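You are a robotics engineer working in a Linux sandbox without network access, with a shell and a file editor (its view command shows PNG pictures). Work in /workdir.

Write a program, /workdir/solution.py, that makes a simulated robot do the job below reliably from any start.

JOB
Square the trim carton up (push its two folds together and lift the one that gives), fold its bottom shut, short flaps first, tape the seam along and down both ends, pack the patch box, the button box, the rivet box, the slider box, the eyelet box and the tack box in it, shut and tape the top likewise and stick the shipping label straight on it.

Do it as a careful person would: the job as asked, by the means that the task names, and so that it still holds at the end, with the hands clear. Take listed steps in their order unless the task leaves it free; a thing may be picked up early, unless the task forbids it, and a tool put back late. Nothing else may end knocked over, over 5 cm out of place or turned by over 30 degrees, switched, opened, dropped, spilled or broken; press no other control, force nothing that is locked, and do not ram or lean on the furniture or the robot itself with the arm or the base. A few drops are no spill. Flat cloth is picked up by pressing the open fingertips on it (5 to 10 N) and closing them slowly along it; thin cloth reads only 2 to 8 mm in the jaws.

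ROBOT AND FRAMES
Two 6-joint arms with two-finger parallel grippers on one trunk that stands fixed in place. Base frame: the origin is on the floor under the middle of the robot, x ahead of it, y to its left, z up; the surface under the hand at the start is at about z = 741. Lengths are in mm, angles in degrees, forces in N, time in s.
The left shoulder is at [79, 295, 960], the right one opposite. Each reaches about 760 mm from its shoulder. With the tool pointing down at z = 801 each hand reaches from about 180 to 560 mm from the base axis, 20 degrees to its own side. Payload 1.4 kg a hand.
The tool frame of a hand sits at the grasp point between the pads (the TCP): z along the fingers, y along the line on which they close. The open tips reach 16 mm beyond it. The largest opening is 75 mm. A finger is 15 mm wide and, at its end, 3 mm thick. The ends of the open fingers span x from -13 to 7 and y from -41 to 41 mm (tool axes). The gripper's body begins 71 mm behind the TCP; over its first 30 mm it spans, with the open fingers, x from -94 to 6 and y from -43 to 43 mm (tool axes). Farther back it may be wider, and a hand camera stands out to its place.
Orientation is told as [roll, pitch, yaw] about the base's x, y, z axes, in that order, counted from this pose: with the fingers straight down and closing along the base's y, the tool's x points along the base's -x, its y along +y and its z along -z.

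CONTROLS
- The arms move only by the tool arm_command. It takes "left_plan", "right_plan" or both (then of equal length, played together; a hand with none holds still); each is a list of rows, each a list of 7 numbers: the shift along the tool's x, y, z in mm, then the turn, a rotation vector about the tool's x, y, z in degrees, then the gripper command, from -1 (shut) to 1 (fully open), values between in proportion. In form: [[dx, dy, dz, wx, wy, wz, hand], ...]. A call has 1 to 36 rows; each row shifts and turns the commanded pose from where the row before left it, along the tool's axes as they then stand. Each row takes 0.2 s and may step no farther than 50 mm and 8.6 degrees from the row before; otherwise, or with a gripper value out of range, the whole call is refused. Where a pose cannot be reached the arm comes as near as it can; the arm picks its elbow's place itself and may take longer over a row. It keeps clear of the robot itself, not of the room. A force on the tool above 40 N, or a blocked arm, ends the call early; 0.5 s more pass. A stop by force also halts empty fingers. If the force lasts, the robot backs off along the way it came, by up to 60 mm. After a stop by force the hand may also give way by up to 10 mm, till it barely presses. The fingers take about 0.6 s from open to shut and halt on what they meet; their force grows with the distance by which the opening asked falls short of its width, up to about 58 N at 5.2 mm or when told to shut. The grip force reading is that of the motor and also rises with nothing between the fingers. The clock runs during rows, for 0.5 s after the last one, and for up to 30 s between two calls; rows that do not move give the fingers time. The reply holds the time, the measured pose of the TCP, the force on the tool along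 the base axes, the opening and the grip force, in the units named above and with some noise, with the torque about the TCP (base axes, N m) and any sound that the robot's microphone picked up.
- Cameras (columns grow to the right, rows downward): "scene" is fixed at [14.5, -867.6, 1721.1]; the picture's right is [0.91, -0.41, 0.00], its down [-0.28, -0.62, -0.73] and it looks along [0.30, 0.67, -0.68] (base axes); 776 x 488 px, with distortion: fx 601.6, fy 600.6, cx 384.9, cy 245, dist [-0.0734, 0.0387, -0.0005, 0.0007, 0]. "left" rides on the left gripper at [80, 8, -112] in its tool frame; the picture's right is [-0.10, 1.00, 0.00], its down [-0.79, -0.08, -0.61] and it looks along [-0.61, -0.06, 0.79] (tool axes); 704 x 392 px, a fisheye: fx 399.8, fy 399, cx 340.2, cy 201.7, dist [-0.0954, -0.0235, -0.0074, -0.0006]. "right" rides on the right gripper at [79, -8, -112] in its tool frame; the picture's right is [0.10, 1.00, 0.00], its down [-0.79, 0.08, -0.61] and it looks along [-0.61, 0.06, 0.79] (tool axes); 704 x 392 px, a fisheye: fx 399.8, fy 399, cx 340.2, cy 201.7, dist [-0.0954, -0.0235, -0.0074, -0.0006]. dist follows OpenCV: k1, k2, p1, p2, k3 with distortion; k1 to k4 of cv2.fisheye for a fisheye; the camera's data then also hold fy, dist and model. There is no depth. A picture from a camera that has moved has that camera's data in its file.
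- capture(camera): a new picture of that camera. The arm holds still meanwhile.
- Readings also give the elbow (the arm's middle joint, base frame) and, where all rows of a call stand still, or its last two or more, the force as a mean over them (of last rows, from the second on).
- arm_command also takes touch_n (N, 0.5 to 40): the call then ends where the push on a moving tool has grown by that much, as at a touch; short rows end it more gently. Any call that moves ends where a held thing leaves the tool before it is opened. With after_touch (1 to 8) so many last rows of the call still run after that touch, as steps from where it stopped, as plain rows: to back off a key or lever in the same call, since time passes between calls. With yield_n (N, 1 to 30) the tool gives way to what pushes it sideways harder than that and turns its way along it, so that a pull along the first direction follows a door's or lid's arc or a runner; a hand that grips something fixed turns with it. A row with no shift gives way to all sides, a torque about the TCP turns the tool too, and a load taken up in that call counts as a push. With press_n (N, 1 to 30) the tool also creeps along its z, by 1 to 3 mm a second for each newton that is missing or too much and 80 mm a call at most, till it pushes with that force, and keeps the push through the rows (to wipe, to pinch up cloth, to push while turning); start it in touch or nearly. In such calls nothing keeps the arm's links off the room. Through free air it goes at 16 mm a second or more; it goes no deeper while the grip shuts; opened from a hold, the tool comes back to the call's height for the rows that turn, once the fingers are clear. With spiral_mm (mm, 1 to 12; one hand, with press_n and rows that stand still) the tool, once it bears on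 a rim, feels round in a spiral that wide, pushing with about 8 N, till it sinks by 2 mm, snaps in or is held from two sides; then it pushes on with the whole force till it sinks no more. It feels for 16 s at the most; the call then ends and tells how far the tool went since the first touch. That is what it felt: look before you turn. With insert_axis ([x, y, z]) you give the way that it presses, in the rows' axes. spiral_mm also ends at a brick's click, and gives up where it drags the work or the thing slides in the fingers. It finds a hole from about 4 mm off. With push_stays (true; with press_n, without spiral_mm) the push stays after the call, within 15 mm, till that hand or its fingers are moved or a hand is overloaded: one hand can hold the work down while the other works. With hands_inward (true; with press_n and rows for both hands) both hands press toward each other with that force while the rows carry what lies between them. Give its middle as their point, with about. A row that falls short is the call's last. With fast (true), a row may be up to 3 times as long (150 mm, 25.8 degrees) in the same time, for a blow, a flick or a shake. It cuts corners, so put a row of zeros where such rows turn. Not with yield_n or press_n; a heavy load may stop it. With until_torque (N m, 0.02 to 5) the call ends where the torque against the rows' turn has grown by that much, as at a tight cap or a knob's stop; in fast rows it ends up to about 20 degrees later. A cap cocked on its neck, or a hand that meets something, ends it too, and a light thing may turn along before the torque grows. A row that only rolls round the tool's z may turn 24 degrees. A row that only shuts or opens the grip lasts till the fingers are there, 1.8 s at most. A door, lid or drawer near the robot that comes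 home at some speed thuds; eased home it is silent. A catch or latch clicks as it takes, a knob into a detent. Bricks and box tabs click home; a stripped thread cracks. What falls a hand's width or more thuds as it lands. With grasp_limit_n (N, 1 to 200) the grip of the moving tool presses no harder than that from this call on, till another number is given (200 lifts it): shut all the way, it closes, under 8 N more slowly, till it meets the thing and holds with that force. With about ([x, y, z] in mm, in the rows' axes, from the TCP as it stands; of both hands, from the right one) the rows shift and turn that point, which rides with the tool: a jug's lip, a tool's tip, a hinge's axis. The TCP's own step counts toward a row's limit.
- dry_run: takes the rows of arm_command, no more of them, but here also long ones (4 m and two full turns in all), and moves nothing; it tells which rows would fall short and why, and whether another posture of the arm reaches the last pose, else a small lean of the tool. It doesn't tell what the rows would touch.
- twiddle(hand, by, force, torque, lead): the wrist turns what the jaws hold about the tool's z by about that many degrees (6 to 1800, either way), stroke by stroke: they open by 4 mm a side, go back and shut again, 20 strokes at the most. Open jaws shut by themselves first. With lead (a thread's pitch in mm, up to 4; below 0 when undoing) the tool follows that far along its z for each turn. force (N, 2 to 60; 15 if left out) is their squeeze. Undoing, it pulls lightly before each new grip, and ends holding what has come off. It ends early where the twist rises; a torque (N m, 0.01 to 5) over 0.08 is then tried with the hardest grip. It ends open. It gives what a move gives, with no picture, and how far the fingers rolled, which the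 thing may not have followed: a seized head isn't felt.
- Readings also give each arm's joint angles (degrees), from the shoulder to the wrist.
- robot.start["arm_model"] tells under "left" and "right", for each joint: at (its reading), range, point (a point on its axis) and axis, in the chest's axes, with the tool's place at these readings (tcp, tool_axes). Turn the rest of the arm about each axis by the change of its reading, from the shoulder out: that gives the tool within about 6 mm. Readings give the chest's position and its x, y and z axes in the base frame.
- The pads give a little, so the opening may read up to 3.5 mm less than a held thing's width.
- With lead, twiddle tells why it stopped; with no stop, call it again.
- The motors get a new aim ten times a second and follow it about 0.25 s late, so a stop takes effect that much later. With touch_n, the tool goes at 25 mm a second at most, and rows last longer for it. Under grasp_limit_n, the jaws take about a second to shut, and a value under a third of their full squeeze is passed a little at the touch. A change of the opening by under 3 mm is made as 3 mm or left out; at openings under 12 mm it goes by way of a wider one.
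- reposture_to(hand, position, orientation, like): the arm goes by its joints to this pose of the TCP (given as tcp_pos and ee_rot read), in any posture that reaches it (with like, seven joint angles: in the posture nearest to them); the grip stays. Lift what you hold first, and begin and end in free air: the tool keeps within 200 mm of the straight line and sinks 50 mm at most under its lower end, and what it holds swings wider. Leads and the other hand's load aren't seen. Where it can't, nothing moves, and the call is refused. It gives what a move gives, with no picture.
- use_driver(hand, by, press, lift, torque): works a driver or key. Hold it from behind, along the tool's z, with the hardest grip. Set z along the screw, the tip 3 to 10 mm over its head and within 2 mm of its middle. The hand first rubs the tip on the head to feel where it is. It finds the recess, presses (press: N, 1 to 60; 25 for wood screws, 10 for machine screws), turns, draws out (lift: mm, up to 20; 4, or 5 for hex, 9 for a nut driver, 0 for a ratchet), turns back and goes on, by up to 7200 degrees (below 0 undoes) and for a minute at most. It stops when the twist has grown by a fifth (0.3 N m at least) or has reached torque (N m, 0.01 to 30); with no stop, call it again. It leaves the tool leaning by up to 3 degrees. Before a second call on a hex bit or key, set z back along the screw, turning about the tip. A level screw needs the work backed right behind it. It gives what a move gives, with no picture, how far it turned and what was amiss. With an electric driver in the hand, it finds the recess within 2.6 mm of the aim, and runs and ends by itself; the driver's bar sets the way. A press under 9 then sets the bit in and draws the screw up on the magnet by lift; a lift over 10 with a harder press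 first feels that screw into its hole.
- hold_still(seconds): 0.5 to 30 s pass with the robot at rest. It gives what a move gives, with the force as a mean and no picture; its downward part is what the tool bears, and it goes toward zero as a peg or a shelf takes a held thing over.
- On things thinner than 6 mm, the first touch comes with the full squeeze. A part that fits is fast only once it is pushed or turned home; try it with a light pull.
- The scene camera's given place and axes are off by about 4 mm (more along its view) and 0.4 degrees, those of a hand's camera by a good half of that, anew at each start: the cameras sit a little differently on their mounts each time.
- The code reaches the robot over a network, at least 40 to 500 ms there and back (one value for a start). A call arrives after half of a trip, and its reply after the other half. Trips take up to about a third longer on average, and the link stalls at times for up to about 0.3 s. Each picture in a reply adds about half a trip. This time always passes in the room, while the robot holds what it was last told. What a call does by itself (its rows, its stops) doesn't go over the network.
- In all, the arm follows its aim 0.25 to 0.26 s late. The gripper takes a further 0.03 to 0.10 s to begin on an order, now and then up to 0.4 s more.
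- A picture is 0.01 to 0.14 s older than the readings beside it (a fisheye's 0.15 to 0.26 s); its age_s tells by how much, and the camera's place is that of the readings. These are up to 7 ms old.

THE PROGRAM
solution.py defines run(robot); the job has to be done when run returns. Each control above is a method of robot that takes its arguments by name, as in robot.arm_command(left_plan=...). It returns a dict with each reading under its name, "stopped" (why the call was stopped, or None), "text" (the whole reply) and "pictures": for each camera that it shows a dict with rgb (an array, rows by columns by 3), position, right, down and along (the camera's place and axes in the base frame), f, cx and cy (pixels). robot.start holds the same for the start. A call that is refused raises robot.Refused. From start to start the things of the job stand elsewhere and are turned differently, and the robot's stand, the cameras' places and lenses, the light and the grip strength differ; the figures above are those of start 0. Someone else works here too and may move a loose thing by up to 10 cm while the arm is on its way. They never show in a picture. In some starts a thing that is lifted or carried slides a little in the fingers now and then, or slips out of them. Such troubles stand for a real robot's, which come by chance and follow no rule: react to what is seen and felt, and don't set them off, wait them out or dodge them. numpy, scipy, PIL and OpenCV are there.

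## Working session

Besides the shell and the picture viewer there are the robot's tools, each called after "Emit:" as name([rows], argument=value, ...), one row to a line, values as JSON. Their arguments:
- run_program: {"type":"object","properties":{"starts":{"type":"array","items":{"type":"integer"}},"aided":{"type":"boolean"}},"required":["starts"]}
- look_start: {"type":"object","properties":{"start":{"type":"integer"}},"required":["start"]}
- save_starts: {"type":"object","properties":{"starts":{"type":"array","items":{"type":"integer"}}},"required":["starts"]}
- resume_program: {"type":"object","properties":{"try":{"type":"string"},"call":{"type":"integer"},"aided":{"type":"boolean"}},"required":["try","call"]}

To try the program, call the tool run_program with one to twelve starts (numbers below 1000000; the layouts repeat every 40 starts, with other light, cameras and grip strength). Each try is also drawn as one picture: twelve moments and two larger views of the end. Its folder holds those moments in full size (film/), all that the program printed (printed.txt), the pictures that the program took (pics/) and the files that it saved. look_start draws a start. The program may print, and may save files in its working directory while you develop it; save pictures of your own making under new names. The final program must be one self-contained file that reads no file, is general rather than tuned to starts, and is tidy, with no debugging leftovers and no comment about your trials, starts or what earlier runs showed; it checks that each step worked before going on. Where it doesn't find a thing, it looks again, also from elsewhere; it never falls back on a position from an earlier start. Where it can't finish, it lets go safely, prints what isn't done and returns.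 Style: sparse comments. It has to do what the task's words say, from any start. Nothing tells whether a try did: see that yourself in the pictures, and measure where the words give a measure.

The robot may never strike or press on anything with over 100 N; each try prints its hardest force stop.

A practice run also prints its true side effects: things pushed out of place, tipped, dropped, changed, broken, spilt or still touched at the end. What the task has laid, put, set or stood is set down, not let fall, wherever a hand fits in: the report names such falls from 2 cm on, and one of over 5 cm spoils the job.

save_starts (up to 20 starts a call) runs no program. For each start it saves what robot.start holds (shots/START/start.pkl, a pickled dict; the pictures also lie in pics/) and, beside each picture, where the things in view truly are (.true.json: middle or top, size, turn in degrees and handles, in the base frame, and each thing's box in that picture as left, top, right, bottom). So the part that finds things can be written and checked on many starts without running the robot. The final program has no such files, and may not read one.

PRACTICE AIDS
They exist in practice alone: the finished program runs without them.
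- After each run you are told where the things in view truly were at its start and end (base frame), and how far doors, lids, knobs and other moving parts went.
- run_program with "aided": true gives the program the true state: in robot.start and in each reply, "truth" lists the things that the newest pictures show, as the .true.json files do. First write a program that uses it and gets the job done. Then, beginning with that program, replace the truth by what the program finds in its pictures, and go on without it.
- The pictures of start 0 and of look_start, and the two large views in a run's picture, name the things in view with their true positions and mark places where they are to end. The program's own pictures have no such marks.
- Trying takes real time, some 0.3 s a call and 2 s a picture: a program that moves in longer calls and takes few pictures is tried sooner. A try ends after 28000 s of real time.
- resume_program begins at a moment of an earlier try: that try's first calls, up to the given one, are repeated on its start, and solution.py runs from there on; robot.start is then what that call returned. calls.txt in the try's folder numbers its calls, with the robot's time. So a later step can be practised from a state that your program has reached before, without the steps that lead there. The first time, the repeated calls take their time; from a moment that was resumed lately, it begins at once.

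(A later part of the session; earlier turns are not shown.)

View /workdir/tmp/m.png

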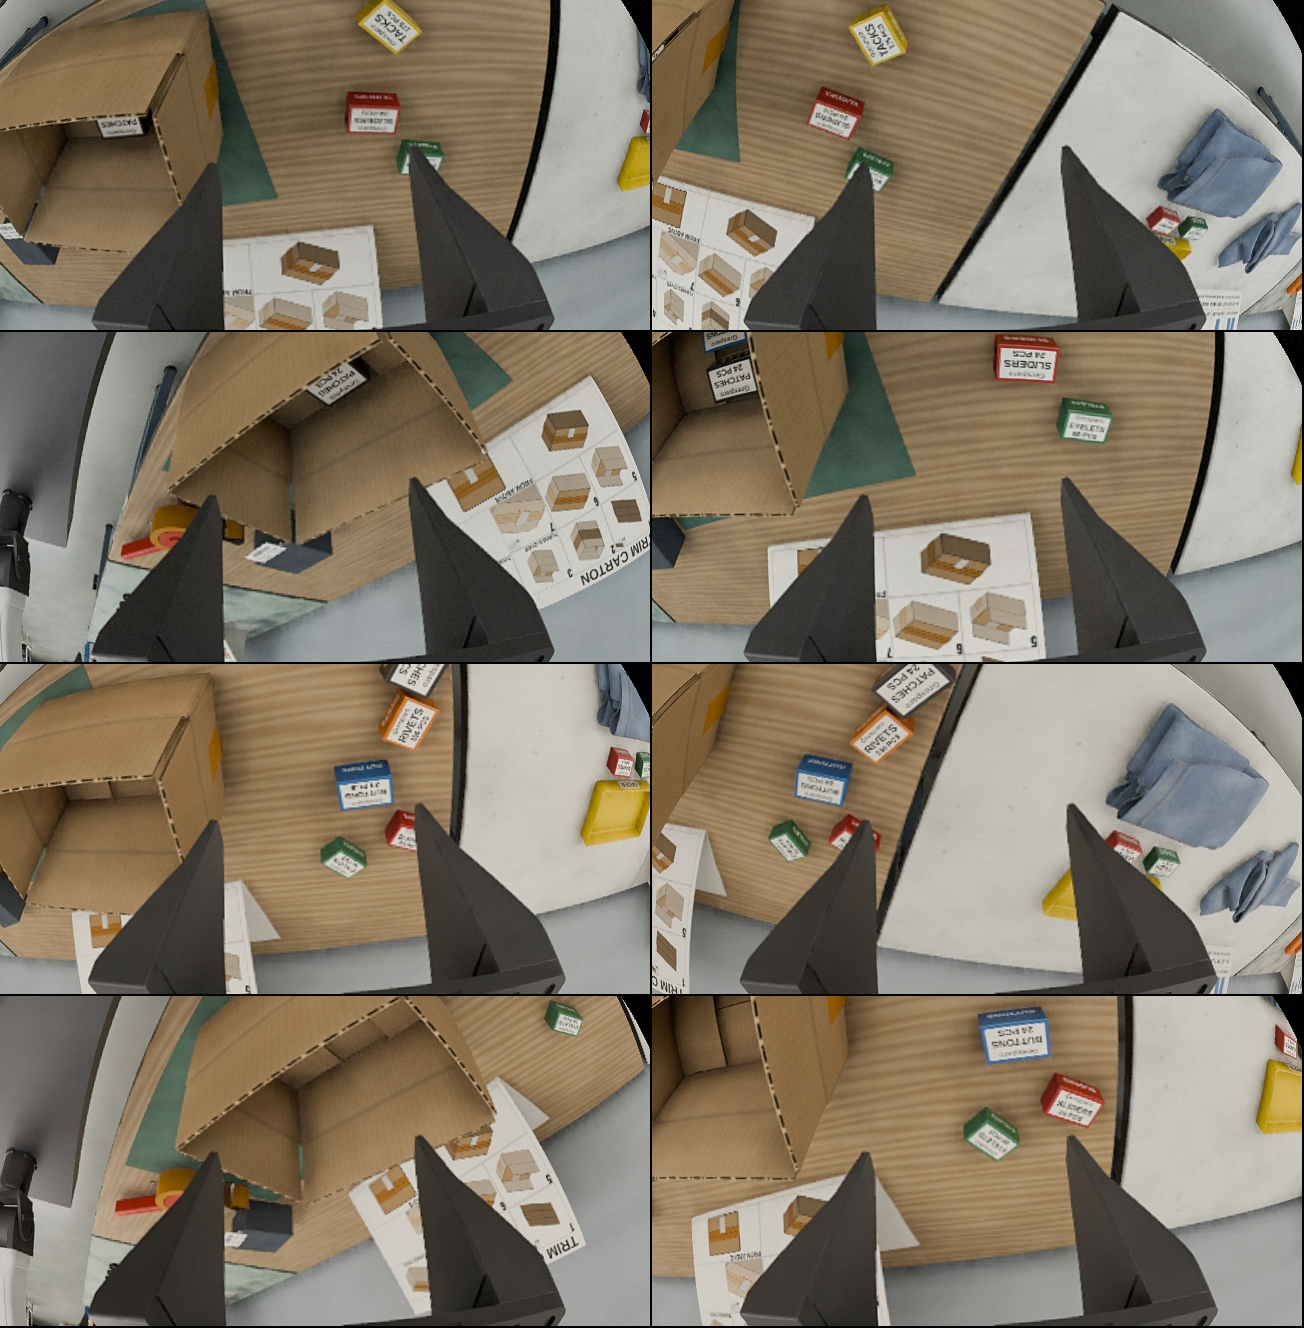

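```bash
cd /workdir/tmp && cat > cov.py <<'EOF'
import lib
from lib import *
_d=open('/workdir/devlib.py').read(); exec(_d[_d.index('MODEL = {'):_d.index('def inspect')])
d=pickle.load(open('/workdir/shots/11/start.pkl','rb'))
class R: start=d
arms=Arms(R)
_,vs,_=load(surveys()[11]); v=[x for x in vs if x.side=='left'][0]
arms.room['leaflet']=[find_leaflet(vs)]
C=Carton(V(0,0,0),upright(-15),90,(0,0,0,0,90,95,90,95)).rested((392,35),upright(-15))
C2=Carton(V(0,0,0),upright(0),90).rested((385,10),upright(0))
arms.room['carton']=C.panels()+C2.panels()
mask=cv2.erode(finger_mask(v),np.ones((45,45)),borderValue=0)
X,Y=np.arange(190,751,28),np.arange(-200,701,30)
G=np.array([(x,y,TABLE+20) for x in X for y in Y],float)
free=np.array([distance([g],[C.body()])>25 and distance([g],arms.room['leaflet'])>10 for g in G])
def cover(q,occl=True):
    p,Rm=arms.nominal['left'].chain(q)[:2]; v.p,v.R=p+Rm@v.mount[0],Rm@v.mount[1]
    uv=v.project(G).round().astype(int); ok=(uv>=0).all(1)&(uv<[v.w,v.h]).all(1)&((G-v.p)@v.R[:,2]>0)
    ok[ok]=mask[uv[ok,1],uv[ok,0]]>0
    dist=np.linalg.norm(G-v.p,axis=1)
    return ok&(dist<560)&((v.p[2]-G[:,2])/dist>0.62)&(~hidden(v.p,G,C.panels()) if occl else True)
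def showc(qs):
    n=sum(cover(V(*q)).astype(int) for q in qs); m=sum(cover(V(*q),0).astype(int) for q in qs)
    for i in range(len(X))[::-2]: print(X[i],''.join(str(k) if f else '#' for k,f in zip(n.reshape(len(X),-1)[i][::-1],free.reshape(len(X),-1)[i][::-1])),'  ',''.join(map(str,m.reshape(len(X),-1)[i][::-1])))
print('now'); showc(SEARCH)
rng=np.random.default_rng(0); pool=[]
while len(pool)<2500:
    q=np.round(rng.uniform([-55,-35,45,20,55,-100],[55,35,115,80,125,100]))
    p=arms.kin['left'].chain(q)[0]
    if p[2]>960 and arms.clearance({'left':q,'right':PARK},['left'])>40: pool.append((q,cover(q),cover(q,0)))
A=np.array([np.r_[c&free,e] for _,c,e in pool]).astype(int)
w=np.tile(np.where(G[:,1]>50,1,0.4),2); val=np.array([0,1,1.6,1.75,1.8,1.8,1.8,1.8])
for N in (5,):
    sel=list(range(N))
    for it in range(4):
        for k in range(N):
            rest=A[[s for j,s in enumerate(sel) if j!=k]].sum(0); sel[k]=(val[A+rest]@w).argmax()
    qs=sorted(tuple(int(x) for x in pool[s][0]) for s in sel); print(qs,[I(arms.kin['left'].chain(V(*q))[0]) for q in qs]); showc(qs)
EOF
export OMP_NUM_THREADS=1 OPENBLAS_NUM_THREADS=1; python3 cov.py
cat > tin.py <<'EOF'
from lib import *
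def cnt(view,name,carton):
    mouth = carton.top() + EZ * 30 + (square(100, 2) * V(1, 0.7, 0)).reshape(101, 101, 3) @ carton.R.T
    p,w=(evidence(view, 1, (mouth - view.p) @ view.R, LAYER[k]) > 0.3 for k in (BOX_PAINT[name],'white'))
    return '%d/%d'%(p.sum(),(p&(cv2.dilate(np.uint8(w),np.ones((5,5)))>0)).sum())
ims=[]
for st in (0,3,5,11):
  for f in sorted(glob.glob('/workdir/runs/088_start%d/see_*_packed.pkl'%st)):
    _,vs,(n,C)=load(f); print(name(f),n[:3],[cnt(vs[0],b,C) for b in BOXES])
    if st==3: ims.append(vs[0].rgb[:330,100:600])
save('m.png',ims,3,0.8)
EOF
python3 tin.py
```

```text
now
750 0000000000000011###############    0000000000000011111000000000000
694 000000100000001################    0000001000000011110000000000000
638 000011111000001###############0    0000111110000011110000000000000
582 0011112221110023321100000000000    0011112221110023321111011100000
526 0000133321111133322#00000000000    0000133321111133322322222110000
470 000111222212222332#########0000    0001112222122223322223333221000
414 000111122222222222##########000    0001111222222222222212333321000
358 11111111111100011##########0000    1111111111110001111111122221100
302 11111110000000000000#######0000    1111111000000000000001112222100
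246 1110000000000000000000000111110    1110000000000000000000000111110
190 1000000000000000000000000011110    1000000000000000000000000011110
[(-19, 28, 70, 80, 91, 95), (-17, 4, 82, 67, 115, -100), (-17, 12, 75, 75, 81, -71), (-13, -12, 108, 74, 101, 26), (20, 12, 85, 73, 112, -62)] ['458,394,978', '390,516,1120', '417,425,1054', '269,362,1008', '415,275,1034']
750 0001112220111111###############    0001112220111111000000000000000
694 011111122212111################    0111111222121110000000000000000
638 000111111212222###############0    0001111112122221100000000000000
582 0011112222212332221100000000000    0011112222212332221100000000000
526 1111122222222332222#00000000000    1111122222222332222211000000000
470 111222232222333222#########0000    1112222322223332222111000000000
414 222212222222333221##########000    2222122222223332210000000000000
358 22222111112243211##########0000    2222211111224321111110000000000
302 11112211111223222111#######0000    1111221111122322211110000000000
246 2222222201122332221100000000000    2222222201122332221100000000000
190 2222211112112211112200000000000    2222211112112211112200000000000
088:0:375 pat ['184/0', '0/0', '0/0', '0/0', '0/0', '0/0']
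088:0:396 but ['280/57', '25/10', '0/0', '0/0', '0/0', '0/0']
088:0:416 riv ['261/14', '21/0', '95/56', '15/0', '0/0', '0/0']
088:0:437 sli ['184/9', '0/0', '99/83', '82/71', '0/0', '0/0']
088:0:458 eye ['356/62', '0/0', '3/0', '67/35', '97/93', '0/0']
088:0:492 tac ['362/50', '0/0', '7/0', '30/0', '108/98', '61/61']
088:3:379 pat ['183/103', '0/0', '0/0', '0/0', '0/0', '0/0']
088:3:396 but ['326/106', '19/0', '0/0', '0/0', '0/0', '0/0']
088:3:415 riv ['367/20', '11/0', '116/98', '0/0', '0/0', '0/0']
088:3:434 sli ['296/8', '0/0', '121/91', '60/36', '0/0', '0/0']
088:3:454 eye ['415/25', '0/0', '56/0', '80/46', '123/78', '0/0']
088:3:473 tac ['402/50', '0/0', '50/0', '12/0', '104/82', '58/34']
088:5:358 pat ['193/82', '0/0', '0/0', '0/0', '0/0', '0/0']
088:5:391 but ['318/44', '29/11', '0/0', '0/0', '0/0', '0/0']
088:5:412 riv ['372/22', '24/5', '89/65', '23/3', '0/0', '0/0']
088:5:433 sli ['305/27', '0/0', '103/79', '62/44', '0/0', '0/0']
088:5:454 eye ['537/122', '0/0', '14/0', '61/24', '109/96', '0/0']
088:5:475 tac ['425/65', '0/0', '17/0', '27/0', '120/112', '67/66']
088:11:387 pat ['193/17', '0/0', '0/0', '0/0', '0/0', '0/0']
088:11:406 but ['414/43', '30/4', '0/0', '0/0', '0/0', '0/0']
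088:11:427 riv ['448/8', '22/0', '120/73', '14/2', '0/0', '0/0']
088:11:448 sli ['334/5', '0/0', '114/57', '108/74', '0/0', '0/0']
088:11:468 eye ['551/84', '0/0', '13/0', '89/57', '113/85', '0/0']
088:11:487 tac ['558/70', '0/0', '8/0', '26/0', '105/80', '65/57']
```

View /workdir/tmp/m.png

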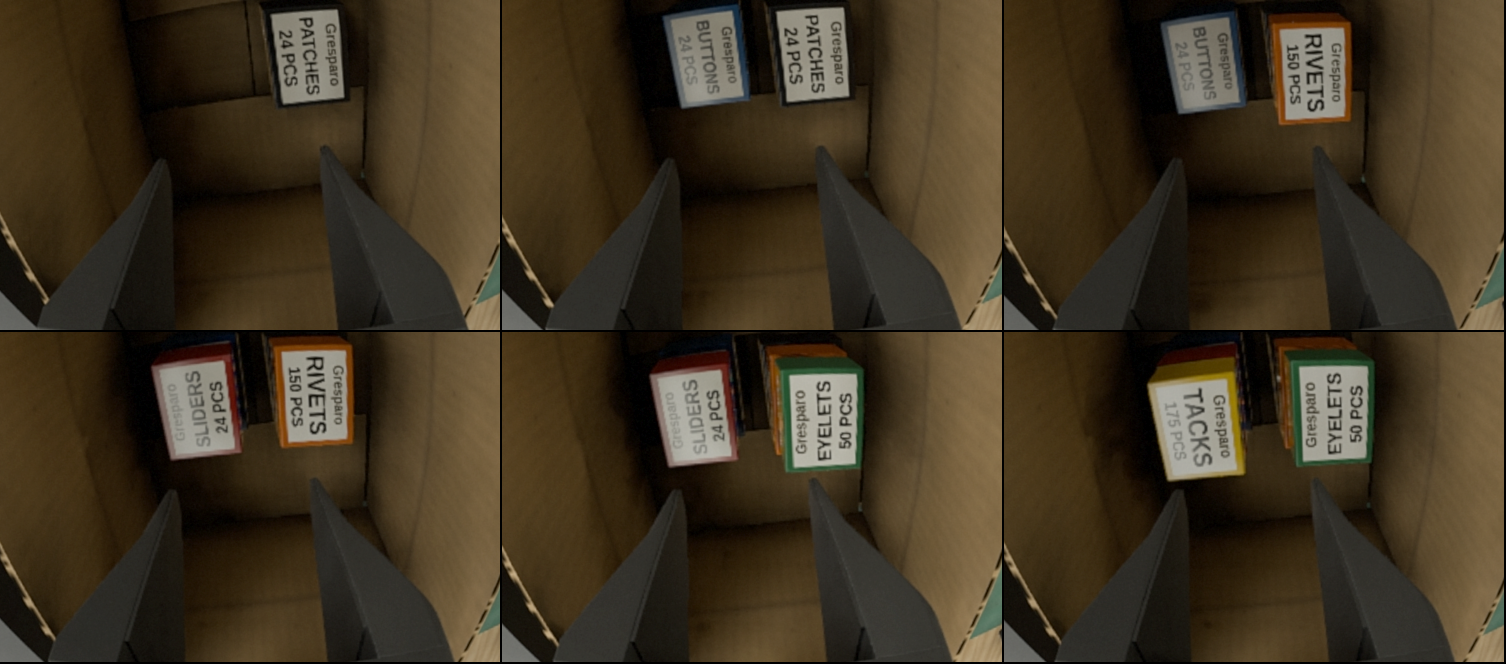

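```bash
cd /workdir && W=130 ./lg.sh 088 0 "== 16" "== 17" | cut -c1-100; grep -h "heard" runs/088_start{0,1,3,5,6,7,11,15}/log.txt | tr '\n' ';' | sed 's/  KEY //g; s/heard //g'; echo; W=150 ./lg.sh 088 5 "^#612" "== 18"; cd tmp; cat > vi.py <<'EOF'
from lib import *
ims=[]
for f in sorted(glob.glob('/workdir/runs/%s_start*/see_*_inspect.pkl'%sys.argv[1])):
    _,(v,),(C,way)=load(f); a=np.arange(-75,75,0.6); 
    top=np.array([[C.top()+C.seam*way*u+C.across*x*way for x in a] for u in np.arange(60,123,0.6)]); wall=np.array([[C.top()+C.seam*way*123.3+C.across*x*way-EZ*z for x in a] for z in np.arange(0,90,0.6)])
    im=v.sample(np.vstack([top,wall])).copy(); 
    for z in (0,25,50): cv2.line(im,(0,int(105+z/0.6)),(12,int(105+z/0.6)),(0,255,255))
    cv2.putText(im,name(f)[4:]+' %d'%way,(2,12),0,0.45,(255,255,255)); ims.append(im)
save('m.png',ims,6,0.8)
EOF
python3 vi.py 088
```

```text
== 16 fold the long top flaps: call 568, t=1018 (real 78)
#570 gun 356,-500,769 44 e 2,-1,0 0.0 tilt 0 sup 38,100,21
#573 gun 357,-500,769 44 e 3,-2,0 0.2 tilt 0 sup 44,100,20
#581 over the seam at -141,2,29 F 0,0,1 w 21.8 lean -4
#583 roll (-155, -56, -3) at -151,3,-62 F 0,1,1 w 21.8 lean -4
#584 roll (-138, -56, -3, 2) at -135,4,-59 F 2,0,0 w 21.8 lean -4
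#585 roll (-136, -56, -3, 5) at -137,4,-58 F 5,0,0 w 21.8 lean -4
  KEY #586 heard snap, rip
#586 roll (-136, -42, -3, 5, 1) at -137,-1,-44 F 4,1,2 w 21.8 lean -4
#587 roll (-136, -27, -3, 5, 1) at -137,-1,-28 F 4,1,2 w 21.8 lean -4
#588 roll (-136, -12, -2, 5, 1) at -137,-3,-13 F 4,1,2 w 21.8 lean -3
#589 roll (-136, -6, -1, 1.5, 1) at -125,-10,2 F 1,2,1 w 21.8 lean -3
#590 roll (-135, 10, 1, 1, 0) at -114,4,7 F 0,2,2 w 21.8 lean -3
#591 roll (-122, 13, 3, 1, -2) at -100,7,7 F 0,1,0 w 21.8 lean -1
#592 roll (-110, 12, 4, 1, -7) at -89,6,7 F 1,1,-6 w 21.8 lean 0
#593 roll (-80, 12, 6, 1, -8) at -64,4,7 F 1,0,-7 w 21.8 lean 3
#594 roll (-48, 12, 7, 1, -10) at -37,3,7 F 1,0,-10 w 21.8 lean 5
#596 roll (-10, 12, 9, 1, -8) at -4,-1,8 F 1,0,-7 w 21.8 lean 7
#597 roll (30, 12, 15, 1, -7) at 37,-1,8 F 1,0,-6 w 21.8 lean 13
#598 roll (65, 12, 24, 1, -7) at 72,1,7 F 0,0,-6 w 21.8 lean 22
#599 roll (92, 12, 33, 1, -6) at 98,-2,7 F 0,-1,-5 w 21.8 lean 32
#600 roll (108, 12, 40, 0, -5) at 106,1,7 F 0,0,-3 w 21.8 lean 40
#601 roll (124, 10, 47, 0, -2) at 127,-5,4 F 0,0,0 w 21.8 lean 46
#602 roll (136, -4, 51) at 136,-7,-1 F 0,0,1 w 21.8 lean 50
#603 roll (136, -22, 52) at 137,-8,-15 F 1,2,0 w 21.8 lean 51
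#604 roll (134, -22, 52, -2) at 136,1,-21 F -2,0,0 w 21.8 lean 52
#605 roll (134, -24, 52, -5, -1) at 139,3,-25 F -5,0,-1 w 21.8 lean 52
#606 roll (134, -36, 51, -6, -2) at 141,5,-38 F -7,-2,-3 w 21.8 lean 51
#607 roll (134, -49, 50, -6, -2) at 141,3,-53 F -7,-2,-2 w 21.8 lean 50
  KEY #608 heard snap, rip
#608 roll (134, -62, 47, -6, -2) at 142,0,-68 F -7,-1,-2 w 21.8 lean 47
#609 roll (134, -62, 42) at 136,-9,-62 F 0,1,0 w 21.8 lean 42
#610 roll (155, -62, 42) at 153,-1,-61 F 1,1,0 w 21.8 lean 41
#611 roll (170, -40, 42) at 167,2,-46 F 1,2,1 w 21.8 lean 42
  KEY #614 heard snap
#621 gun 358,-500,769 44 e 3,0,0 0.2 tilt 0 sup 36,100,22
#624 watch C 407,-51,794 yaw 50 up 0,0,100 sh 91 fl 90,94,90,96|90,102,90,103 e 1,-1,1 -0.4 sh -1 fl
== 17 tape the top: call 624, t=1132 (real 182)
#298 snap;#586 snap, rip;#608 snap, rip;#614 snap;#280 snap;#574 snap, rip;#580 snap;#269 snap;#568 snap, rip;#590 snap, rip;#596 snap;#241 snap;#569 snap, rip, snap, rip;#570 snap, rip;#592 snap, rip;#598 snap;#284 snap;#597 snap, rip;#603 snap;#293 snap;#597 snap, rip;#603 snap;#308 snap;#636 snap, rip, snap, rip;#637 snap, rip;#659 snap, rip;#665 snap;#327 snap;#643 snap, rip;#665 snap, rip;#671 snap;
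```

View /workdir/tmp/m.png

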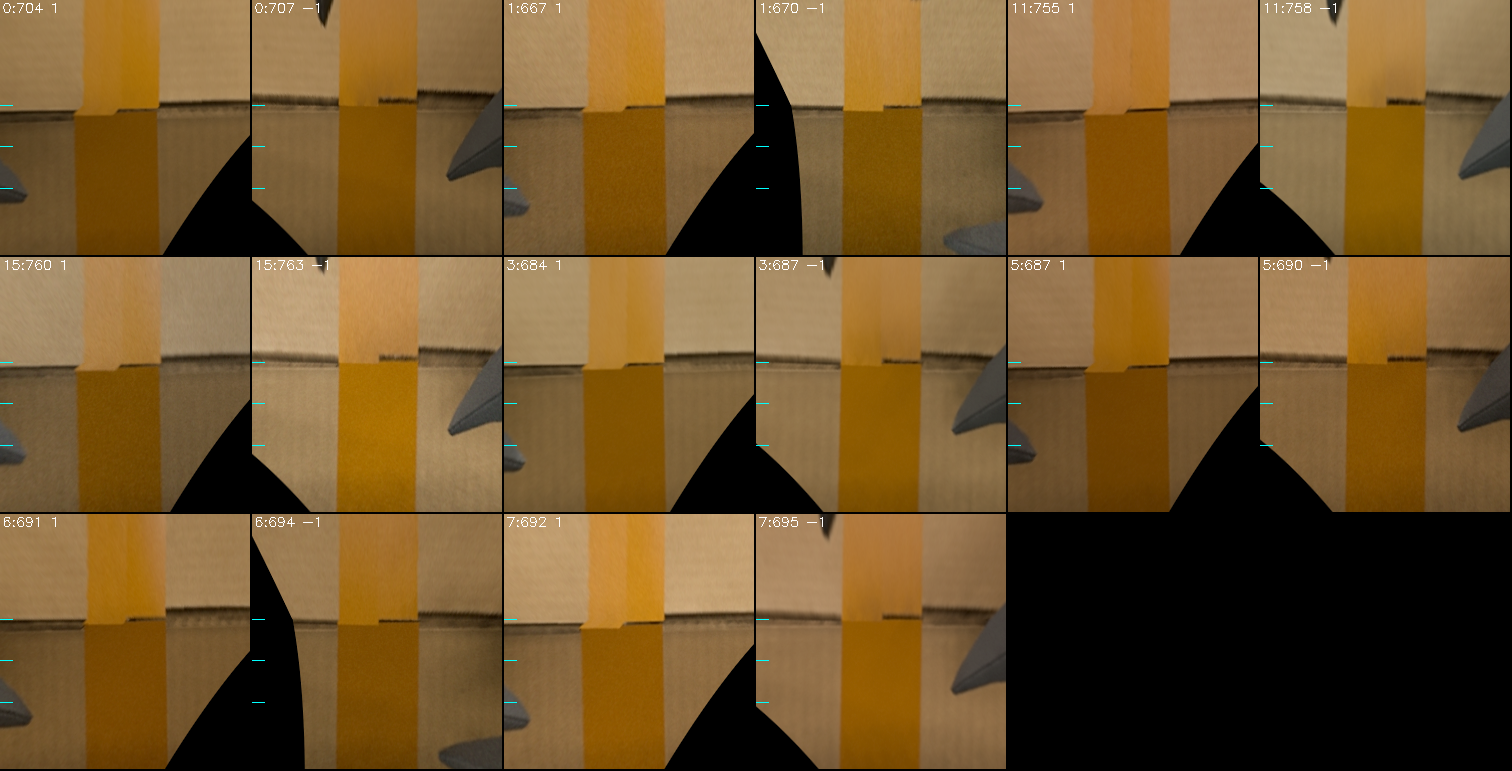

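```bash
cd /workdir && for s in 0 1 3 5 6 7 11 15; do echo "-- $s"; grep -A1 "heard" runs/088_start$s/log.txt | grep -v "^--" | sed 's/ w 2.*lean/ lean/; s/  KEY #[0-9]* heard//' | grep -v " gun \|WARN\|SHORT" | tr '\n' ' '; echo; done; grep -h heard runs/083*/log.txt | tr '\n' ';' | sed 's/  KEY //g; s/heard //g'; echo; W=100 ./lg.sh 088 0 "== 6" "== 7" | sed -n '5,9p;26,38p'; cd tmp; cat > vj.py <<'EOF'
from lib import *
ims=[]
for st in (0,1,5,11):
  fs=[f for f in cartons('088_start%d'%st)]
  for way in (1,-1):
    bst=None
    for f in fs:
        _,vs,(C,loose)=load(f); C=true_carton(seen(vs),C)
        if C is None or C.flaps[[0,2]].max()>80 and C.flaps[[4,6]].max()>80 or C.flaps[[0,2,4,6]].max()<80: continue
        if C.flaps[[0,2]].max()>80: C=C.other_end()
        for v in vs:
            c=C.centre+C.seam*way*123.3; uv=v.project(c); q=unit(v.p-c)@C.seam*way
            if 30<uv[1]<130 and 60<uv[0]<640 and (bst is None or q>bst[0]): bst=q,v,C
    if not bst: continue
    q,v,C=bst; a=np.arange(-75,75,0.6)
    im=v.sample(np.array([[C.centre+C.end*52.25+C.seam*way*123.3+C.across*x*way-C.end*z for x in a] for z in np.arange(0,110,0.6)])).copy()
    for z in (25,50,75,100): cv2.line(im,(0,int(z/0.6)),(60,int(z/0.6)),(0,255,255))
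    cv2.putText(im,'%d %d'%(st,way),(2,12),0,0.45,(255,255,255)); ims.append(im)
save('m.png',ims,4,0.8)
EOF
python3 vj.py
```

```text
-- 0
 snap #298 roll (134, -62, 38, -4, -1) at 123,-2,-67 F -3,-1,-2 lean 41  snap, rip #586 roll (-136, -42, -3, 5, 1) at -137,-1,-44 F 4,1,2 lean -4  snap, rip #608 roll (134, -62, 47, -6, -2) at 142,0,-68 F -7,-1,-2 lean 47  snap 
-- 1
 snap #280 roll (134, -62, 38, -4, -1) at 127,-2,-69 F -3,0,-1 lean 41  snap, rip #574 roll (134, -62, 47, -6, -2) at 138,1,-68 F -7,-2,-3 lean 48  snap 
-- 3
 snap #269 roll (134, -62, 38, -4, -1) at 131,-1,-67 F -3,0,-1 lean 40  snap, rip #568 roll (-136, -42, -3, 5, 1) at -137,1,-45 F 5,1,2 lean -4  snap, rip #590 roll (134, -62, 47, -6, -2) at 140,1,-69 F -7,-2,-2 lean 47  snap 
-- 5
 snap #241 roll (134, -62, 38, -4, -1) at 126,1,-65 F -4,-1,-2 lean 41  snap, rip, snap, rip #569 roll (-136, -56, -3, 5) at -137,2,-57 F 5,0,0 lean -4  snap, rip #570 roll (-136, -42, -3, 5, 1) at -136,-2,-44 F 4,1,2 lean -4  snap, rip #592 roll (134, -62, 47, -6, -2) at 142,2,-66 F -7,-2,-3 lean 47  snap 
-- 6
 snap #284 roll (134, -62, 38, -4, -1) at 133,-2,-69 F -3,0,-1 lean 39  snap, rip #597 roll (134, -62, 47, -6, -2) at 139,1,-67 F -7,-2,-3 lean 47  snap 
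-- 7
 snap #293 roll (134, -62, 38, -4, -1) at 128,-1,-66 F -4,-1,-2 lean 40  snap, rip #597 roll (134, -62, 47, -6, -2) at 137,2,-67 F -6,-1,-2 lean 47  snap 
-- 11
 snap #308 roll (134, -62, 38, -4, -1) at 126,-3,-67 F -3,0,-1 lean 40  snap, rip, snap, rip #636 roll (-136, -56, -3, 5) at -136,4,-58 F 4,0,0 lean -4  snap, rip #637 roll (-136, -42, -3, 5, 1) at -136,2,-44 F 4,0,1 lean -4  snap, rip #659 roll (134, -62, 47, -6, -2) at 140,2,-69 F -7,-1,-2 lean 47  snap 
-- 15
 snap #327 roll (134, -62, 38, -4, -1) at 129,-1,-67 F -3,0,-1 lean 41  snap, rip #643 roll (-136, -42, -3, 5, 1) at -137,0,-44 F 4,1,2 lean -4  snap, rip #665 roll (134, -62, 47, -6, -2) at 145,2,-71 F -6,-1,-2 lean 47  snap 
#281 snap;#595 snap, rip;#601 snap;#389 snap;#693 snap, rip;#699 snap;#283 snap;#610 snap, rip;#616 snap;#291 snap;#595 snap, rip;#601 snap;#269 snap;
#271 roll (-155, -56, -3) at -154,2,-60 F 0,0,0 w 21.8 lean -4
#272 roll (-138, -56, -3, 2) at -133,4,-58 F 2,0,0 w 21.8 lean -5
#273 roll (-136, -56, -3, 5) at -135,5,-58 F 5,-1,0 w 21.8 lean -4
#274 roll (-136, -42, -3, 5, 1) at -136,3,-39 F 5,-1,0 w 21.8 lean -4
#275 roll (-136, -27, -3, 5, 1) at -136,1,-20 F 5,-2,-1 w 21.8 lean -4
#293 roll (134, -24, 52, -5, -1) at 130,8,-25 F -5,-1,-1 w 21.8 lean 53
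#294 roll (134, -36, 51, -6, -2) at 121,8,-35 F -5,-1,-2 w 21.8 lean 54
#295 roll (134, -49, 50, -6, -2) at 122,5,-48 F -6,-1,-2 w 21.8 lean 53
#296 roll (134, -62, 47, -6, -2) at 124,3,-65 F -6,-2,-2 w 21.8 lean 50
#297 roll (134, -62, 42, -4, -1) at 121,-2,-67 F -3,0,-1 w 21.8 lean 45
  KEY #298 heard snap
#298 roll (134, -62, 38, -4, -1) at 123,-2,-67 F -3,-1,-2 w 21.8 lean 41
#299 roll (134, -62, 34) at 135,-13,-65 F 0,0,-1 w 21.8 lean 34
#300 roll (155, -62, 34) at 155,-5,-64 F 0,1,0 w 21.8 lean 34
#301 roll (170, -40, 34) at 170,-3,-42 F 1,2,1 w 21.8 lean 34
#311 gun 356,-499,769 45 e 2,0,0 0.5 tilt 0 sup 37,99,22
#314 watch C 408,-55,878 yaw 57 up 0,0,100 sh 88 fl 90,102,90,103|0,0,0,0 e 1,1,0 -0.5 sh 0 fl 0,7,0
== 7 tape the bottom: call 314, t=590 (real 153)
```

View /workdir/tmp/m.png

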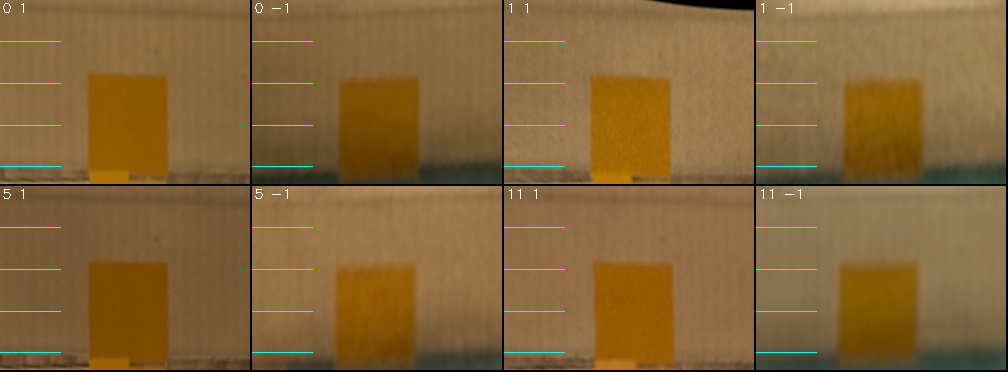

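```bash
cd /workdir/tmp && cat > vl.py <<'EOF'
from lib import *
_,vs,_=load(surveys()[11]); c,R,h=find_leaflet(vs); c=c+R[:,2]*70
P=np.array([[c+R[:,0]*u+R[:,1]*v for v in np.arange(215,-215,-0.6)] for u in np.arange(165,-165,-0.6)])
vs=[v for v in vs if showing([v],c)]; vs.sort(key=lambda v:norm(v.p-c)/ (unit(v.p-c)@R[:,2]))
save('m.png',[v.sample(P) for v in vs[:2]],2)
EOF
python3 vl.py
```

```text
(no output)
```

View /workdir/tmp/m.png

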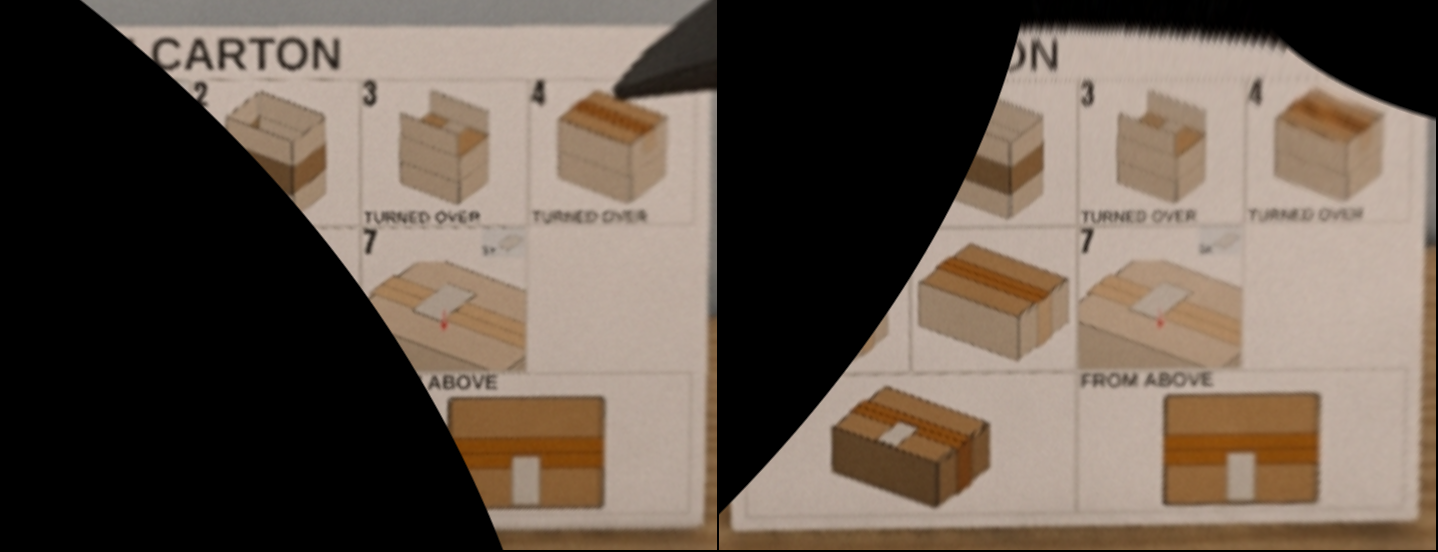

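```bash
cd /workdir && cat > tmp/e1.py <<'EOF'
from ed import *
sub('src/f_job.py','SEARCH = ((5, -4, 95, 78, 90, 0), (-25, -4, 95, 78, 90, 0), (34, -11, 96, 71, 83, -16), (5, 25, 65, 80, 90, 0))',
'''SEARCH = ((-13, -12, 108, 74, 101, 26), (-19, 28, 70, 80, 91, 95), (5, -4, 95, 78, 90, 0), (-17, 12, 75, 75, 81, -71),
          (-17, 4, 82, 67, 115, -100), (20, 12, 85, 73, 112, -62), (34, -11, 96, 71, 83, -16))''')
sub('src/f_job.py','''        self.handled, self.loose, self.taped, self.label_tried = None, (), False, False
''','''        self.handled, self.loose = None, ()
        self.lost_over_carton = self.taped = self.label_tried = False
''')
sub('src/f_job.py','''        self.let_go()
        if "unknown"''','''        if self.handled in BOXES and self.carton.end[2] > 0.5:
            self.lost_over_carton |= distance([V(*self.arms.pose("left")[0][:2], TABLE + 50)], [self.carton.body()]) < 10
        self.let_go()
        if "unknown"''')
between('src/h_boxes.py','        """A box that shows only inside','    def see_box','''        """A box that left the fingers over the open carton and is nowhere on the table has fallen in."""
        room, is_open = self.arms.room, self.carton and self.carton.end[2] > 0.5
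        others = room["leaflet"] + room["feeder"] + [(centre, R, half + 25) for centre, R, half in room["gun"]]
        others += [self.carton.body(), *self.carton.panels()] if is_open else []

        def find(pictures):
            return find_box(pictures, name, self.table, others, tipped=not views) or self.lost_over_carton and len(pictures) > len(SEARCH)

        self.boxes.pop(name, None)
        self.mind_boxes()
        box = self.look_for(name, find, "left", views)
        note("%s found" % name, found=box)
        if isinstance(box, tuple):
            self.boxes[name] = box
        self.lost_over_carton = False
        self.mind_boxes()

''')
sub('src/h_boxes.py','''                raise Failed("the %s lies otherwise than planned for" % name)''','''                self.handled = None
                raise Failed("the %s lies otherwise than planned for" % name)''')
sub('src/h_boxes.py','''        arms.go(step=20, **{s: raised(arms.cmd[s], 50)})
''','''        arms.go(step=20, **{s: arms.first_in_reach(s, raised(arms.cmd[s], 50), back(raised(arms.cmd[s], 30), 25), back(arms.cmd[s], 60))})
''')
sub('src/f_job.py','''                ways = back(arms.pose(s), 55), raised(arms.pose(s), 55)
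                arms.go(step=15, **{s: next((way for way in ways if arms.solve(s, *way) is not None), arms.pose(s))})
''','''                arms.go(step=15, **{s: arms.first_in_reach(s, back(arms.pose(s), 55), raised(arms.pose(s), 55), arms.pose(s))})
''')
sub('src/b_arms.py','''    def ease(self''','''    def first_in_reach(self, s, *poses):
        return next((pose for pose in poses if self.solve(s, *pose) is not None), poses[-1])

    def ease(self''')
sub('devlib.py','if found is True: return','if isinstance(found, (bool, np.bool_)): return')
EOF
cd tmp && python3 e1.py && cd .. && cat > t2.py <<'EOF'
def run_tape(self, plan):
        arms = self.arms; F, N = -46, -42
        arms.travel(right=plan.gun(-140, 35, -3), speed=0.7, still=2)
        arms.go(right=[plan.gun(-175, 25, -3), plan.gun(-175, F + 6, -3)], step=15)
        plan.roll((-155, F, -3), (-138, F, -3, 2), (-136, F, -3, 5), level=True)
        plan.roll((-136, -38, -3, 5, 1), (-136, -27, -3, 5, 1), (-136, -12, -2, 5, 1), (-136, -6, -1, 1.5, 1), (-135, 10, 1, 1, 0), (-122, 13, 3, 1, -2),
                  (-110, 12, 4, 1, -7), (-80, 12, 6, 1, -8), (-48, 12, 7, 1, -10))
        arms.go(left=[plan.astride(60, 48, 12), plan.astride(50, 0, 20, 52), plan.beside(0, 12), plan.beside(16)], step=12)
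        plan.roll((-10, 12, 9, 1, -8), (30, 12, 15, 1, -7), (65, 12, 24, 1, -7), (92, 12, 33, 1, -6), (108, 12, 40, 0, -5), (124, 10, 47, 0, -2))
        plan.roll((136, -4, 51), (136, -22, 52), (134, -22, 52, -2), (134, -24, 52, -5, -1), level=True)
        plan.roll((134, -34, 51, -6, -2), (134, N, 47, -6, -2))
        for lean in range(42, 17, -4):
            if plan.cut:
                break
            plan.roll((134, N, lean, -4, -1))
        plan.roll((134, N, lean), (155, N, lean), (170, -40, lean))
        arms.go(left=plan.beside(0, 60))
        arms.travel(left=ASIDE)
        arms.go(right=[plan.gun(*row) for row in ((170, 0, 25), (160, 70, 25), (160, 120, 15))], step=15)
Job.run_tape = run_tape
def run(robot):
    job = mkjob(robot)
    play(job, 7, 7); inspect(job)
EOF
python3 mk.py t2.py 088_start0 s6 | head -5
```

```text
resume 088_start0 256
mock ok, 123 s (cpu 2)
! #279 r:load-carton3=-12
! #280 r:load-carton7=-12
! #281 r:load-carton7=-12
```

Emit:
resume_program(try="088_start0", call=256, aided=true)

```text
start 0: the program ran to its end; ended at 601 s after 63 calls; force stops 0; side effects: none; picture: runs/089_start0/film.png
truly, at the start (base frame, mm): trim carton middle [466.0, -51.0, 743.0], turned -84.0 degrees; patch box middle [420.0, 376.0, 758.0], turned -73.0 degrees; trim carton inside top [422.0, -55.0, 829.0], turned -84.0 degrees; button box middle [430.0, 225.0, 757.0], turned -72.0 degrees; rivet box middle [296.0, 271.0, 755.0], turned 54.0 degrees; slider box middle [338.0, 183.0, 755.0], turned -52.0 degrees; eyelet box middle [531.0, 209.0, 754.0], turned -103.0 degrees; tack box middle [624.0, 232.0, 754.0], turned -42.0 degrees; shipping label middle [613.0, -339.0, 815.0], turned -113.0 degrees; trim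 carton left bottom flap middle [373.0, -25.0, 750.0], turned to 0.0 degrees (shut 90.0, open 0.0); trim carton front bottom flap middle [373.0, -60.0, 743.0], turned to 0.0 degrees (shut 90.0, open 0.0); trim carton left wall middle [463.0, -16.0, 750.0], turned to 2.0 degrees (shut 90.0, open 0.0); trim carton back bottom flap middle [391.0, -229.0, 753.0], turned to 0.0 degrees (shut 90.0, open 0.0); trim carton right bottom flap middle [398.0, -264.0, 746.0], turned to -0.0 degrees (shut 90.0, open 0.0); trim carton back wall middle [484.0, -219.0, 753.0], turned to 178.0 degrees (shut 90.0, open 0.0); trim carton left top flap middle [552.0, -6.0, 750.0], turned to 0.0 degrees (shut 90.0, open 0.0)
truly, at the end (base frame, mm): trim carton middle [358.0, -127.0, 877.0], turned -33.0 degrees; patch box middle [420.0, 376.0, 758.0], turned -73.0 degrees; trim carton inside top [405.0, -54.0, 922.0], turned -33.0 degrees; button box middle [513.0, 344.0, 757.0], turned 90.0 degrees; rivet box middle [352.0, 463.0, 755.0], turned 121.0 degrees; slider box middle [474.0, 459.0, 755.0], turned 105.0 degrees; eyelet box middle [351.0, 301.0, 754.0], turned -120.0 degrees; tack box middle [624.0, 232.0, 754.0], turned -42.0 degrees; shipping label middle [613.0, -339.0, 815.0], turned -113.0 degrees; trim carton front bottom flap middle [381.0, -91.0, 928.0], turned to 90.3 degrees (shut 90.0, open 0.0); trim carton left bottom flap middle [341.0, -14.0, 921.0], turned to 94.6 degrees (shut 90.0, open 0.0); trim carton left wall middle [306.0, 11.0, 877.0], turned to 87.7 degrees (shut 90.0, open 0.0); trim carton back bottom flap middle [435.0, -21.0, 928.0], turned to 90.4 degrees (shut 90.0, open 0.0); trim carton right bottom flap middle [475.0, -98.0, 918.0], turned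 to 97.9 degrees (shut 90.0, open 0.0); trim carton back wall middle [458.0, 15.0, 877.0], turned to 92.3 degrees (shut 90.0, open 0.0); trim carton right wall middle [510.0, -123.0, 877.0], turned to 87.7 degrees (shut 90.0, open 0.0)
truly, parts that move: trim carton left bottom flap turns from 90 (shut) to 0 (open) degrees: 0 at the start, 0 to 163.3 on the way, 94.6 at the end; trim carton front bottom flap turns from 90 (shut) to 0 (open) degrees: 0 at the start, -1.1 to 90.4 on the way, 90.3 at the end; trim carton left wall turns from 90 (shut) to 0 (open) degrees: 2 at the start, 2 to 135 on the way, 87.7 at the end; trim carton back bottom flap turns from 90 (shut) to 0 (open) degrees: 0 at the start, -1.9 to 90.5 on the way, 90.4 at the end; trim carton right bottom flap turns from 90 (shut) to 0 (open) degrees: -0 at the start, -0 to 160.9 on the way, 97.9 at the end; trim carton back wall turns from 90 (shut) to 0 (open) degrees: 178 at the start, 45 to 178 on the way, 92.3 at the end; trim carton left top flap turns from 90 (shut) to 0 (open) degrees: 0 at the start, 0 to 1 on the way, 0.9 at the end; trim carton right wall turns from 90 (shut) to 0 (open) degrees: 2 at the start, 2 to 135 on the way, 87.7 at the end
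```

```bash
cd /workdir && W=100 ./lg.sh 089 0 "" 2>/dev/null; cut -c1-100 runs/089_start0/log.txt | sed -n '4,8p;21,34p'; cd tmp; python3 vi.py 089
```

```text
#272 roll (-138, -46, -3, 2) at -132,4,-49 F 2,0,0 w 21.8 lean -5
#273 roll (-136, -46, -3, 5) at -135,5,-49 F 5,-1,0 w 21.8 lean -5
#274 roll (-136, -38, -3, 5, 1) at -135,1,-33 F 5,-1,-1 w 21.8 lean -4
#275 roll (-136, -27, -3, 5, 1) at -135,1,-21 F 5,-1,-1 w 21.8 lean -4
#276 roll (-136, -12, -2, 5, 1) at -133,-4,-7 F 4,0,0 w 21.8 lean -4
#290 roll (136, -4, 51) at 136,-5,4 F 0,0,0 w 21.8 lean 50
#291 roll (136, -22, 52) at 138,-4,-17 F 0,0,0 w 21.8 lean 51
#292 roll (134, -22, 52, -2) at 133,2,-22 F -2,0,-1 w 21.8 lean 52
#293 roll (134, -24, 52, -5, -1) at 132,6,-26 F -5,0,-1 w 21.8 lean 53
#294 roll (134, -34, 51, -6, -2) at 123,9,-33 F -5,-1,-2 w 21.8 lean 53
#295 roll (134, -42, 47, -6, -2) at 124,3,-47 F -5,0,-2 w 21.8 lean 50
#296 roll (134, -42, 42, -4, -1) at 123,3,-50 F -3,-1,-1 w 21.8 lean 45
  KEY #297 heard snap
#297 roll (134, -42, 38, -4, -1) at 124,2,-50 F -4,-1,-1 w 21.8 lean 41
#298 roll (134, -42, 34) at 134,-11,-47 F 0,0,0 w 21.8 lean 35
#299 roll (155, -42, 34) at 152,-7,-45 F 1,2,1 w 21.8 lean 34
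#300 roll (170, -40, 34) at 168,-2,-42 F 1,1,1 w 21.8 lean 34
#310 gun 358,-497,769 45 e 3,-1,0 -0.1 tilt 0 sup 38,100,22
#313 watch C 409,-56,878 yaw 56 up 0,0,100 sh 88 fl 90,102,90,103|0,0,0,0 e 1,1,0 -0.4 sh 0 fl 0,7,0
```

View /workdir/tmp/m.png

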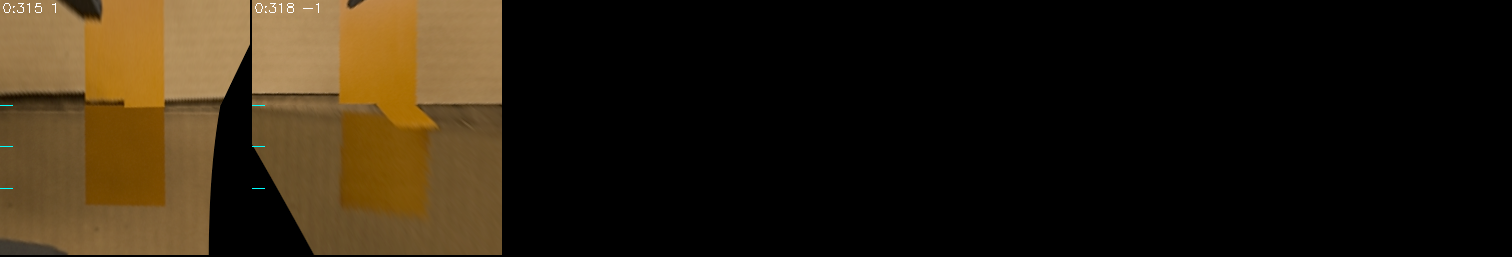

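```bash
cd /workdir && grep -n -B8 -A8 "SHORT #621" runs/088_start5/log.txt | cut -c1-170; sed -n 612,626p runs/088_start5/calls.txt; cd tmp; cat > vk.py <<'EOF'
from lib import *
def prof(view, carton, way):
    edge = carton.top() + carton.seam * way * (LONG + BOARD)
    lane = np.vstack([edge - np.outer((105, 75, 45, 15), carton.seam * way), edge - np.outer((15, 35), EZ)])
    P = lane[:, None] + np.outer((-48, -40, -13, -7, 7, 13, 40, 48), carton.across)
    rich = hsv(view.sample(P, blur(view.rgb,1)) * view.gain)[1].reshape(-1, 4, 2).mean(2)
    seen = (evidence(view, 1, (P - view.p) @ view.R, LAYER["any"]) > 0.5).all(1)
    return ' '.join('%3d%s'%(100*min(r[1]-r[0],r[2]-r[3]),' ' if s else '?') for r,s in zip(rich,seen))
for f in sorted(glob.glob('/workdir/runs/*/see_*_inspect.pkl')):
    _,(v,),(C,way)=load(f); print(name(f),way,prof(v,C,way))
EOF
python3 vk.py
```

```text
348-#594 roll (155, -62, 42) at 154,-2,-60 F 0,1,0 w 21.8 lean 42
349-#595 roll (170, -40, 42) at 166,0,-45 F 1,2,1 w 21.8 lean 43
350-  KEY #598 heard snap
351-#605 gun 382,-519,769 26 e 0,2,0 0.7 tilt 0 sup 45,100,21
352-#608 watch C 408,-50,794 yaw 51 up 0,0,100 sh 92 fl 90,94,90,98|90,104,90,104 e -1,-2,1 -0.4 sh -0 fl 0,-1,0,1 sup 42,-1,71
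353-== 17 tape the top: call 608, t=1209 (real 207)
354-#610 gun 384,-519,769 25 e 3,2,0 -0.1 tilt 0 sup 37,100,51
355-#613 gun 386,-517,769 25 e 4,3,0 0.3 tilt 0 sup 37,40,49
356:  SHORT #621 right row 1 (row 1: the arm can't take that pose from this posture; short by 0.0 mm and 5.0 degrees)
357-#623 gun 440,-533,769 -1 e 2,-5,0 -0.9 tilt 0 sup 37,85,56
358-== 18 put the tape gun back: call 623, t=1234 (real 24)
359-#623 clamp [28. 22.] ((-1, 50), (-1, -50))
360-#624 WARN drift right [ 0.   0.6  3.5 -8.6  1.4 -0.4]
361-#626 carry | l 468,39,802 F -6,-6,5 | r 352,-106,815 F 6,7,2
362-#627 carry | l 496,42,801 F -7,-7,1 | r 355,-79,811 F 7,8,-2
363-#631 watch C 425,-26,794 yaw 38 up 0,0,100 sh 94 fl 90,94,90,98|90,104,90,104 e 1,-3,1 0.0 sh 2 fl 0,-1,0,1 sup 45,0,65
364-#631 clamp [22. 19.] ((-1, 0), (-1, 25))
612 1218.7 s arm_command
613 1218.9 s capture
614 1220.7 s arm_command
615 1221.8 s arm_command
616 1223.6 s arm_command
617 1225.0 s arm_command
618 1227.0 s arm_command
619 1228.3 s arm_command
620 1229.8 s arm_command
621 1231.8 s arm_command
622 1233.5 s arm_command
623 1233.7 s capture
624 1239.0 s arm_command
625 1242.1 s arm_command
626 1244.2 s arm_command
069:12:751 1   0?   0?   0?   0?   0?   0?
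077:0:288 1   4?  19?  27?  34?  34   34 
077:0:291 -1 -32? -27? -10?  18?  33   31 
081:0:651 1   0?  15?  27?  34?  32   32 
081:0:654 -1   0?  13?  23?  30?  39   36?
081:10:665 1 -13?   0?   3?  11   36   33 
081:10:668 -1  -5?  14?  19?  24   42?  39?
081:14:674 1  -9?  24?  29?  31   34   33 
081:14:677 -1  -3?  13?  19?  27   37   36?
081:3:682 1  -5?  11?  20?  26   32   31 
081:3:685 -1   9?  11?  18?  19   37   36?
081:4:694 1  -6?  13?  18?  21   32   31?
081:4:697 -1   4?  13?  16?  19   36?  36?
081:5:659 1   2?  25?  35?  36   34   33?
081:5:662 -1   3?  13?  22?  29   38?  37?
081:8:694 1   1?   8?  14?  17   33   32 
081:8:697 -1  -1?  14?  22?  30   38   37?
083:16:780 1  -9?  10?  12?  14   36   35 
083:16:783 -1   5?  15?  19?  23   41?  42?
083:17:703 1   7?   9?  15?  23   34   34 
083:17:706 -1   8?  17?  20?  25   39?  40?
083:19:680 1  -1?  21?  23?  23   33   32 
083:19:683 -1  -2?  14?  17?  20   37?  40?
088:0:704 1   1?  24?  30?  33   34   33 
088:0:707 -1  -8?  17?  23?  30?  37?  39?
088:1:667 1  -4?  20?  23?  26   33   33 
088:1:670 -1   3?  13?  20?  24   37   37 
088:11:755 1   4?  18?  21?  20   34   33?
088:11:758 -1  -7?  14?  15?  20   37?  40?
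088:15:760 1  -1?  11?  17?  18   33   32?
088:15:763 -1   4?  11?  13?  17   38?  40?
088:3:684 1  -6?  18?  24?  25   33   32 
088:3:687 -1  -7?  14?  15?  20   36?  39?
088:5:687 1  -1?  23?  38?  39   34   34?
088:5:690 -1  13?  17?  22?  32?  36?  39?
088:6:691 1   0?  16?  32?  38   32   31 
088:6:694 -1 -14?  17?  24?  31   38?  36?
088:7:692 1 -11?  21?  25?  26   34   33?
088:7:695 -1   8?  14?  17?  23   37?  40?
089:0:315 1   8?   4?  25?  32?  34   32 
089:0:318 -1 -23?  -7?  27?  40   32   31 
```

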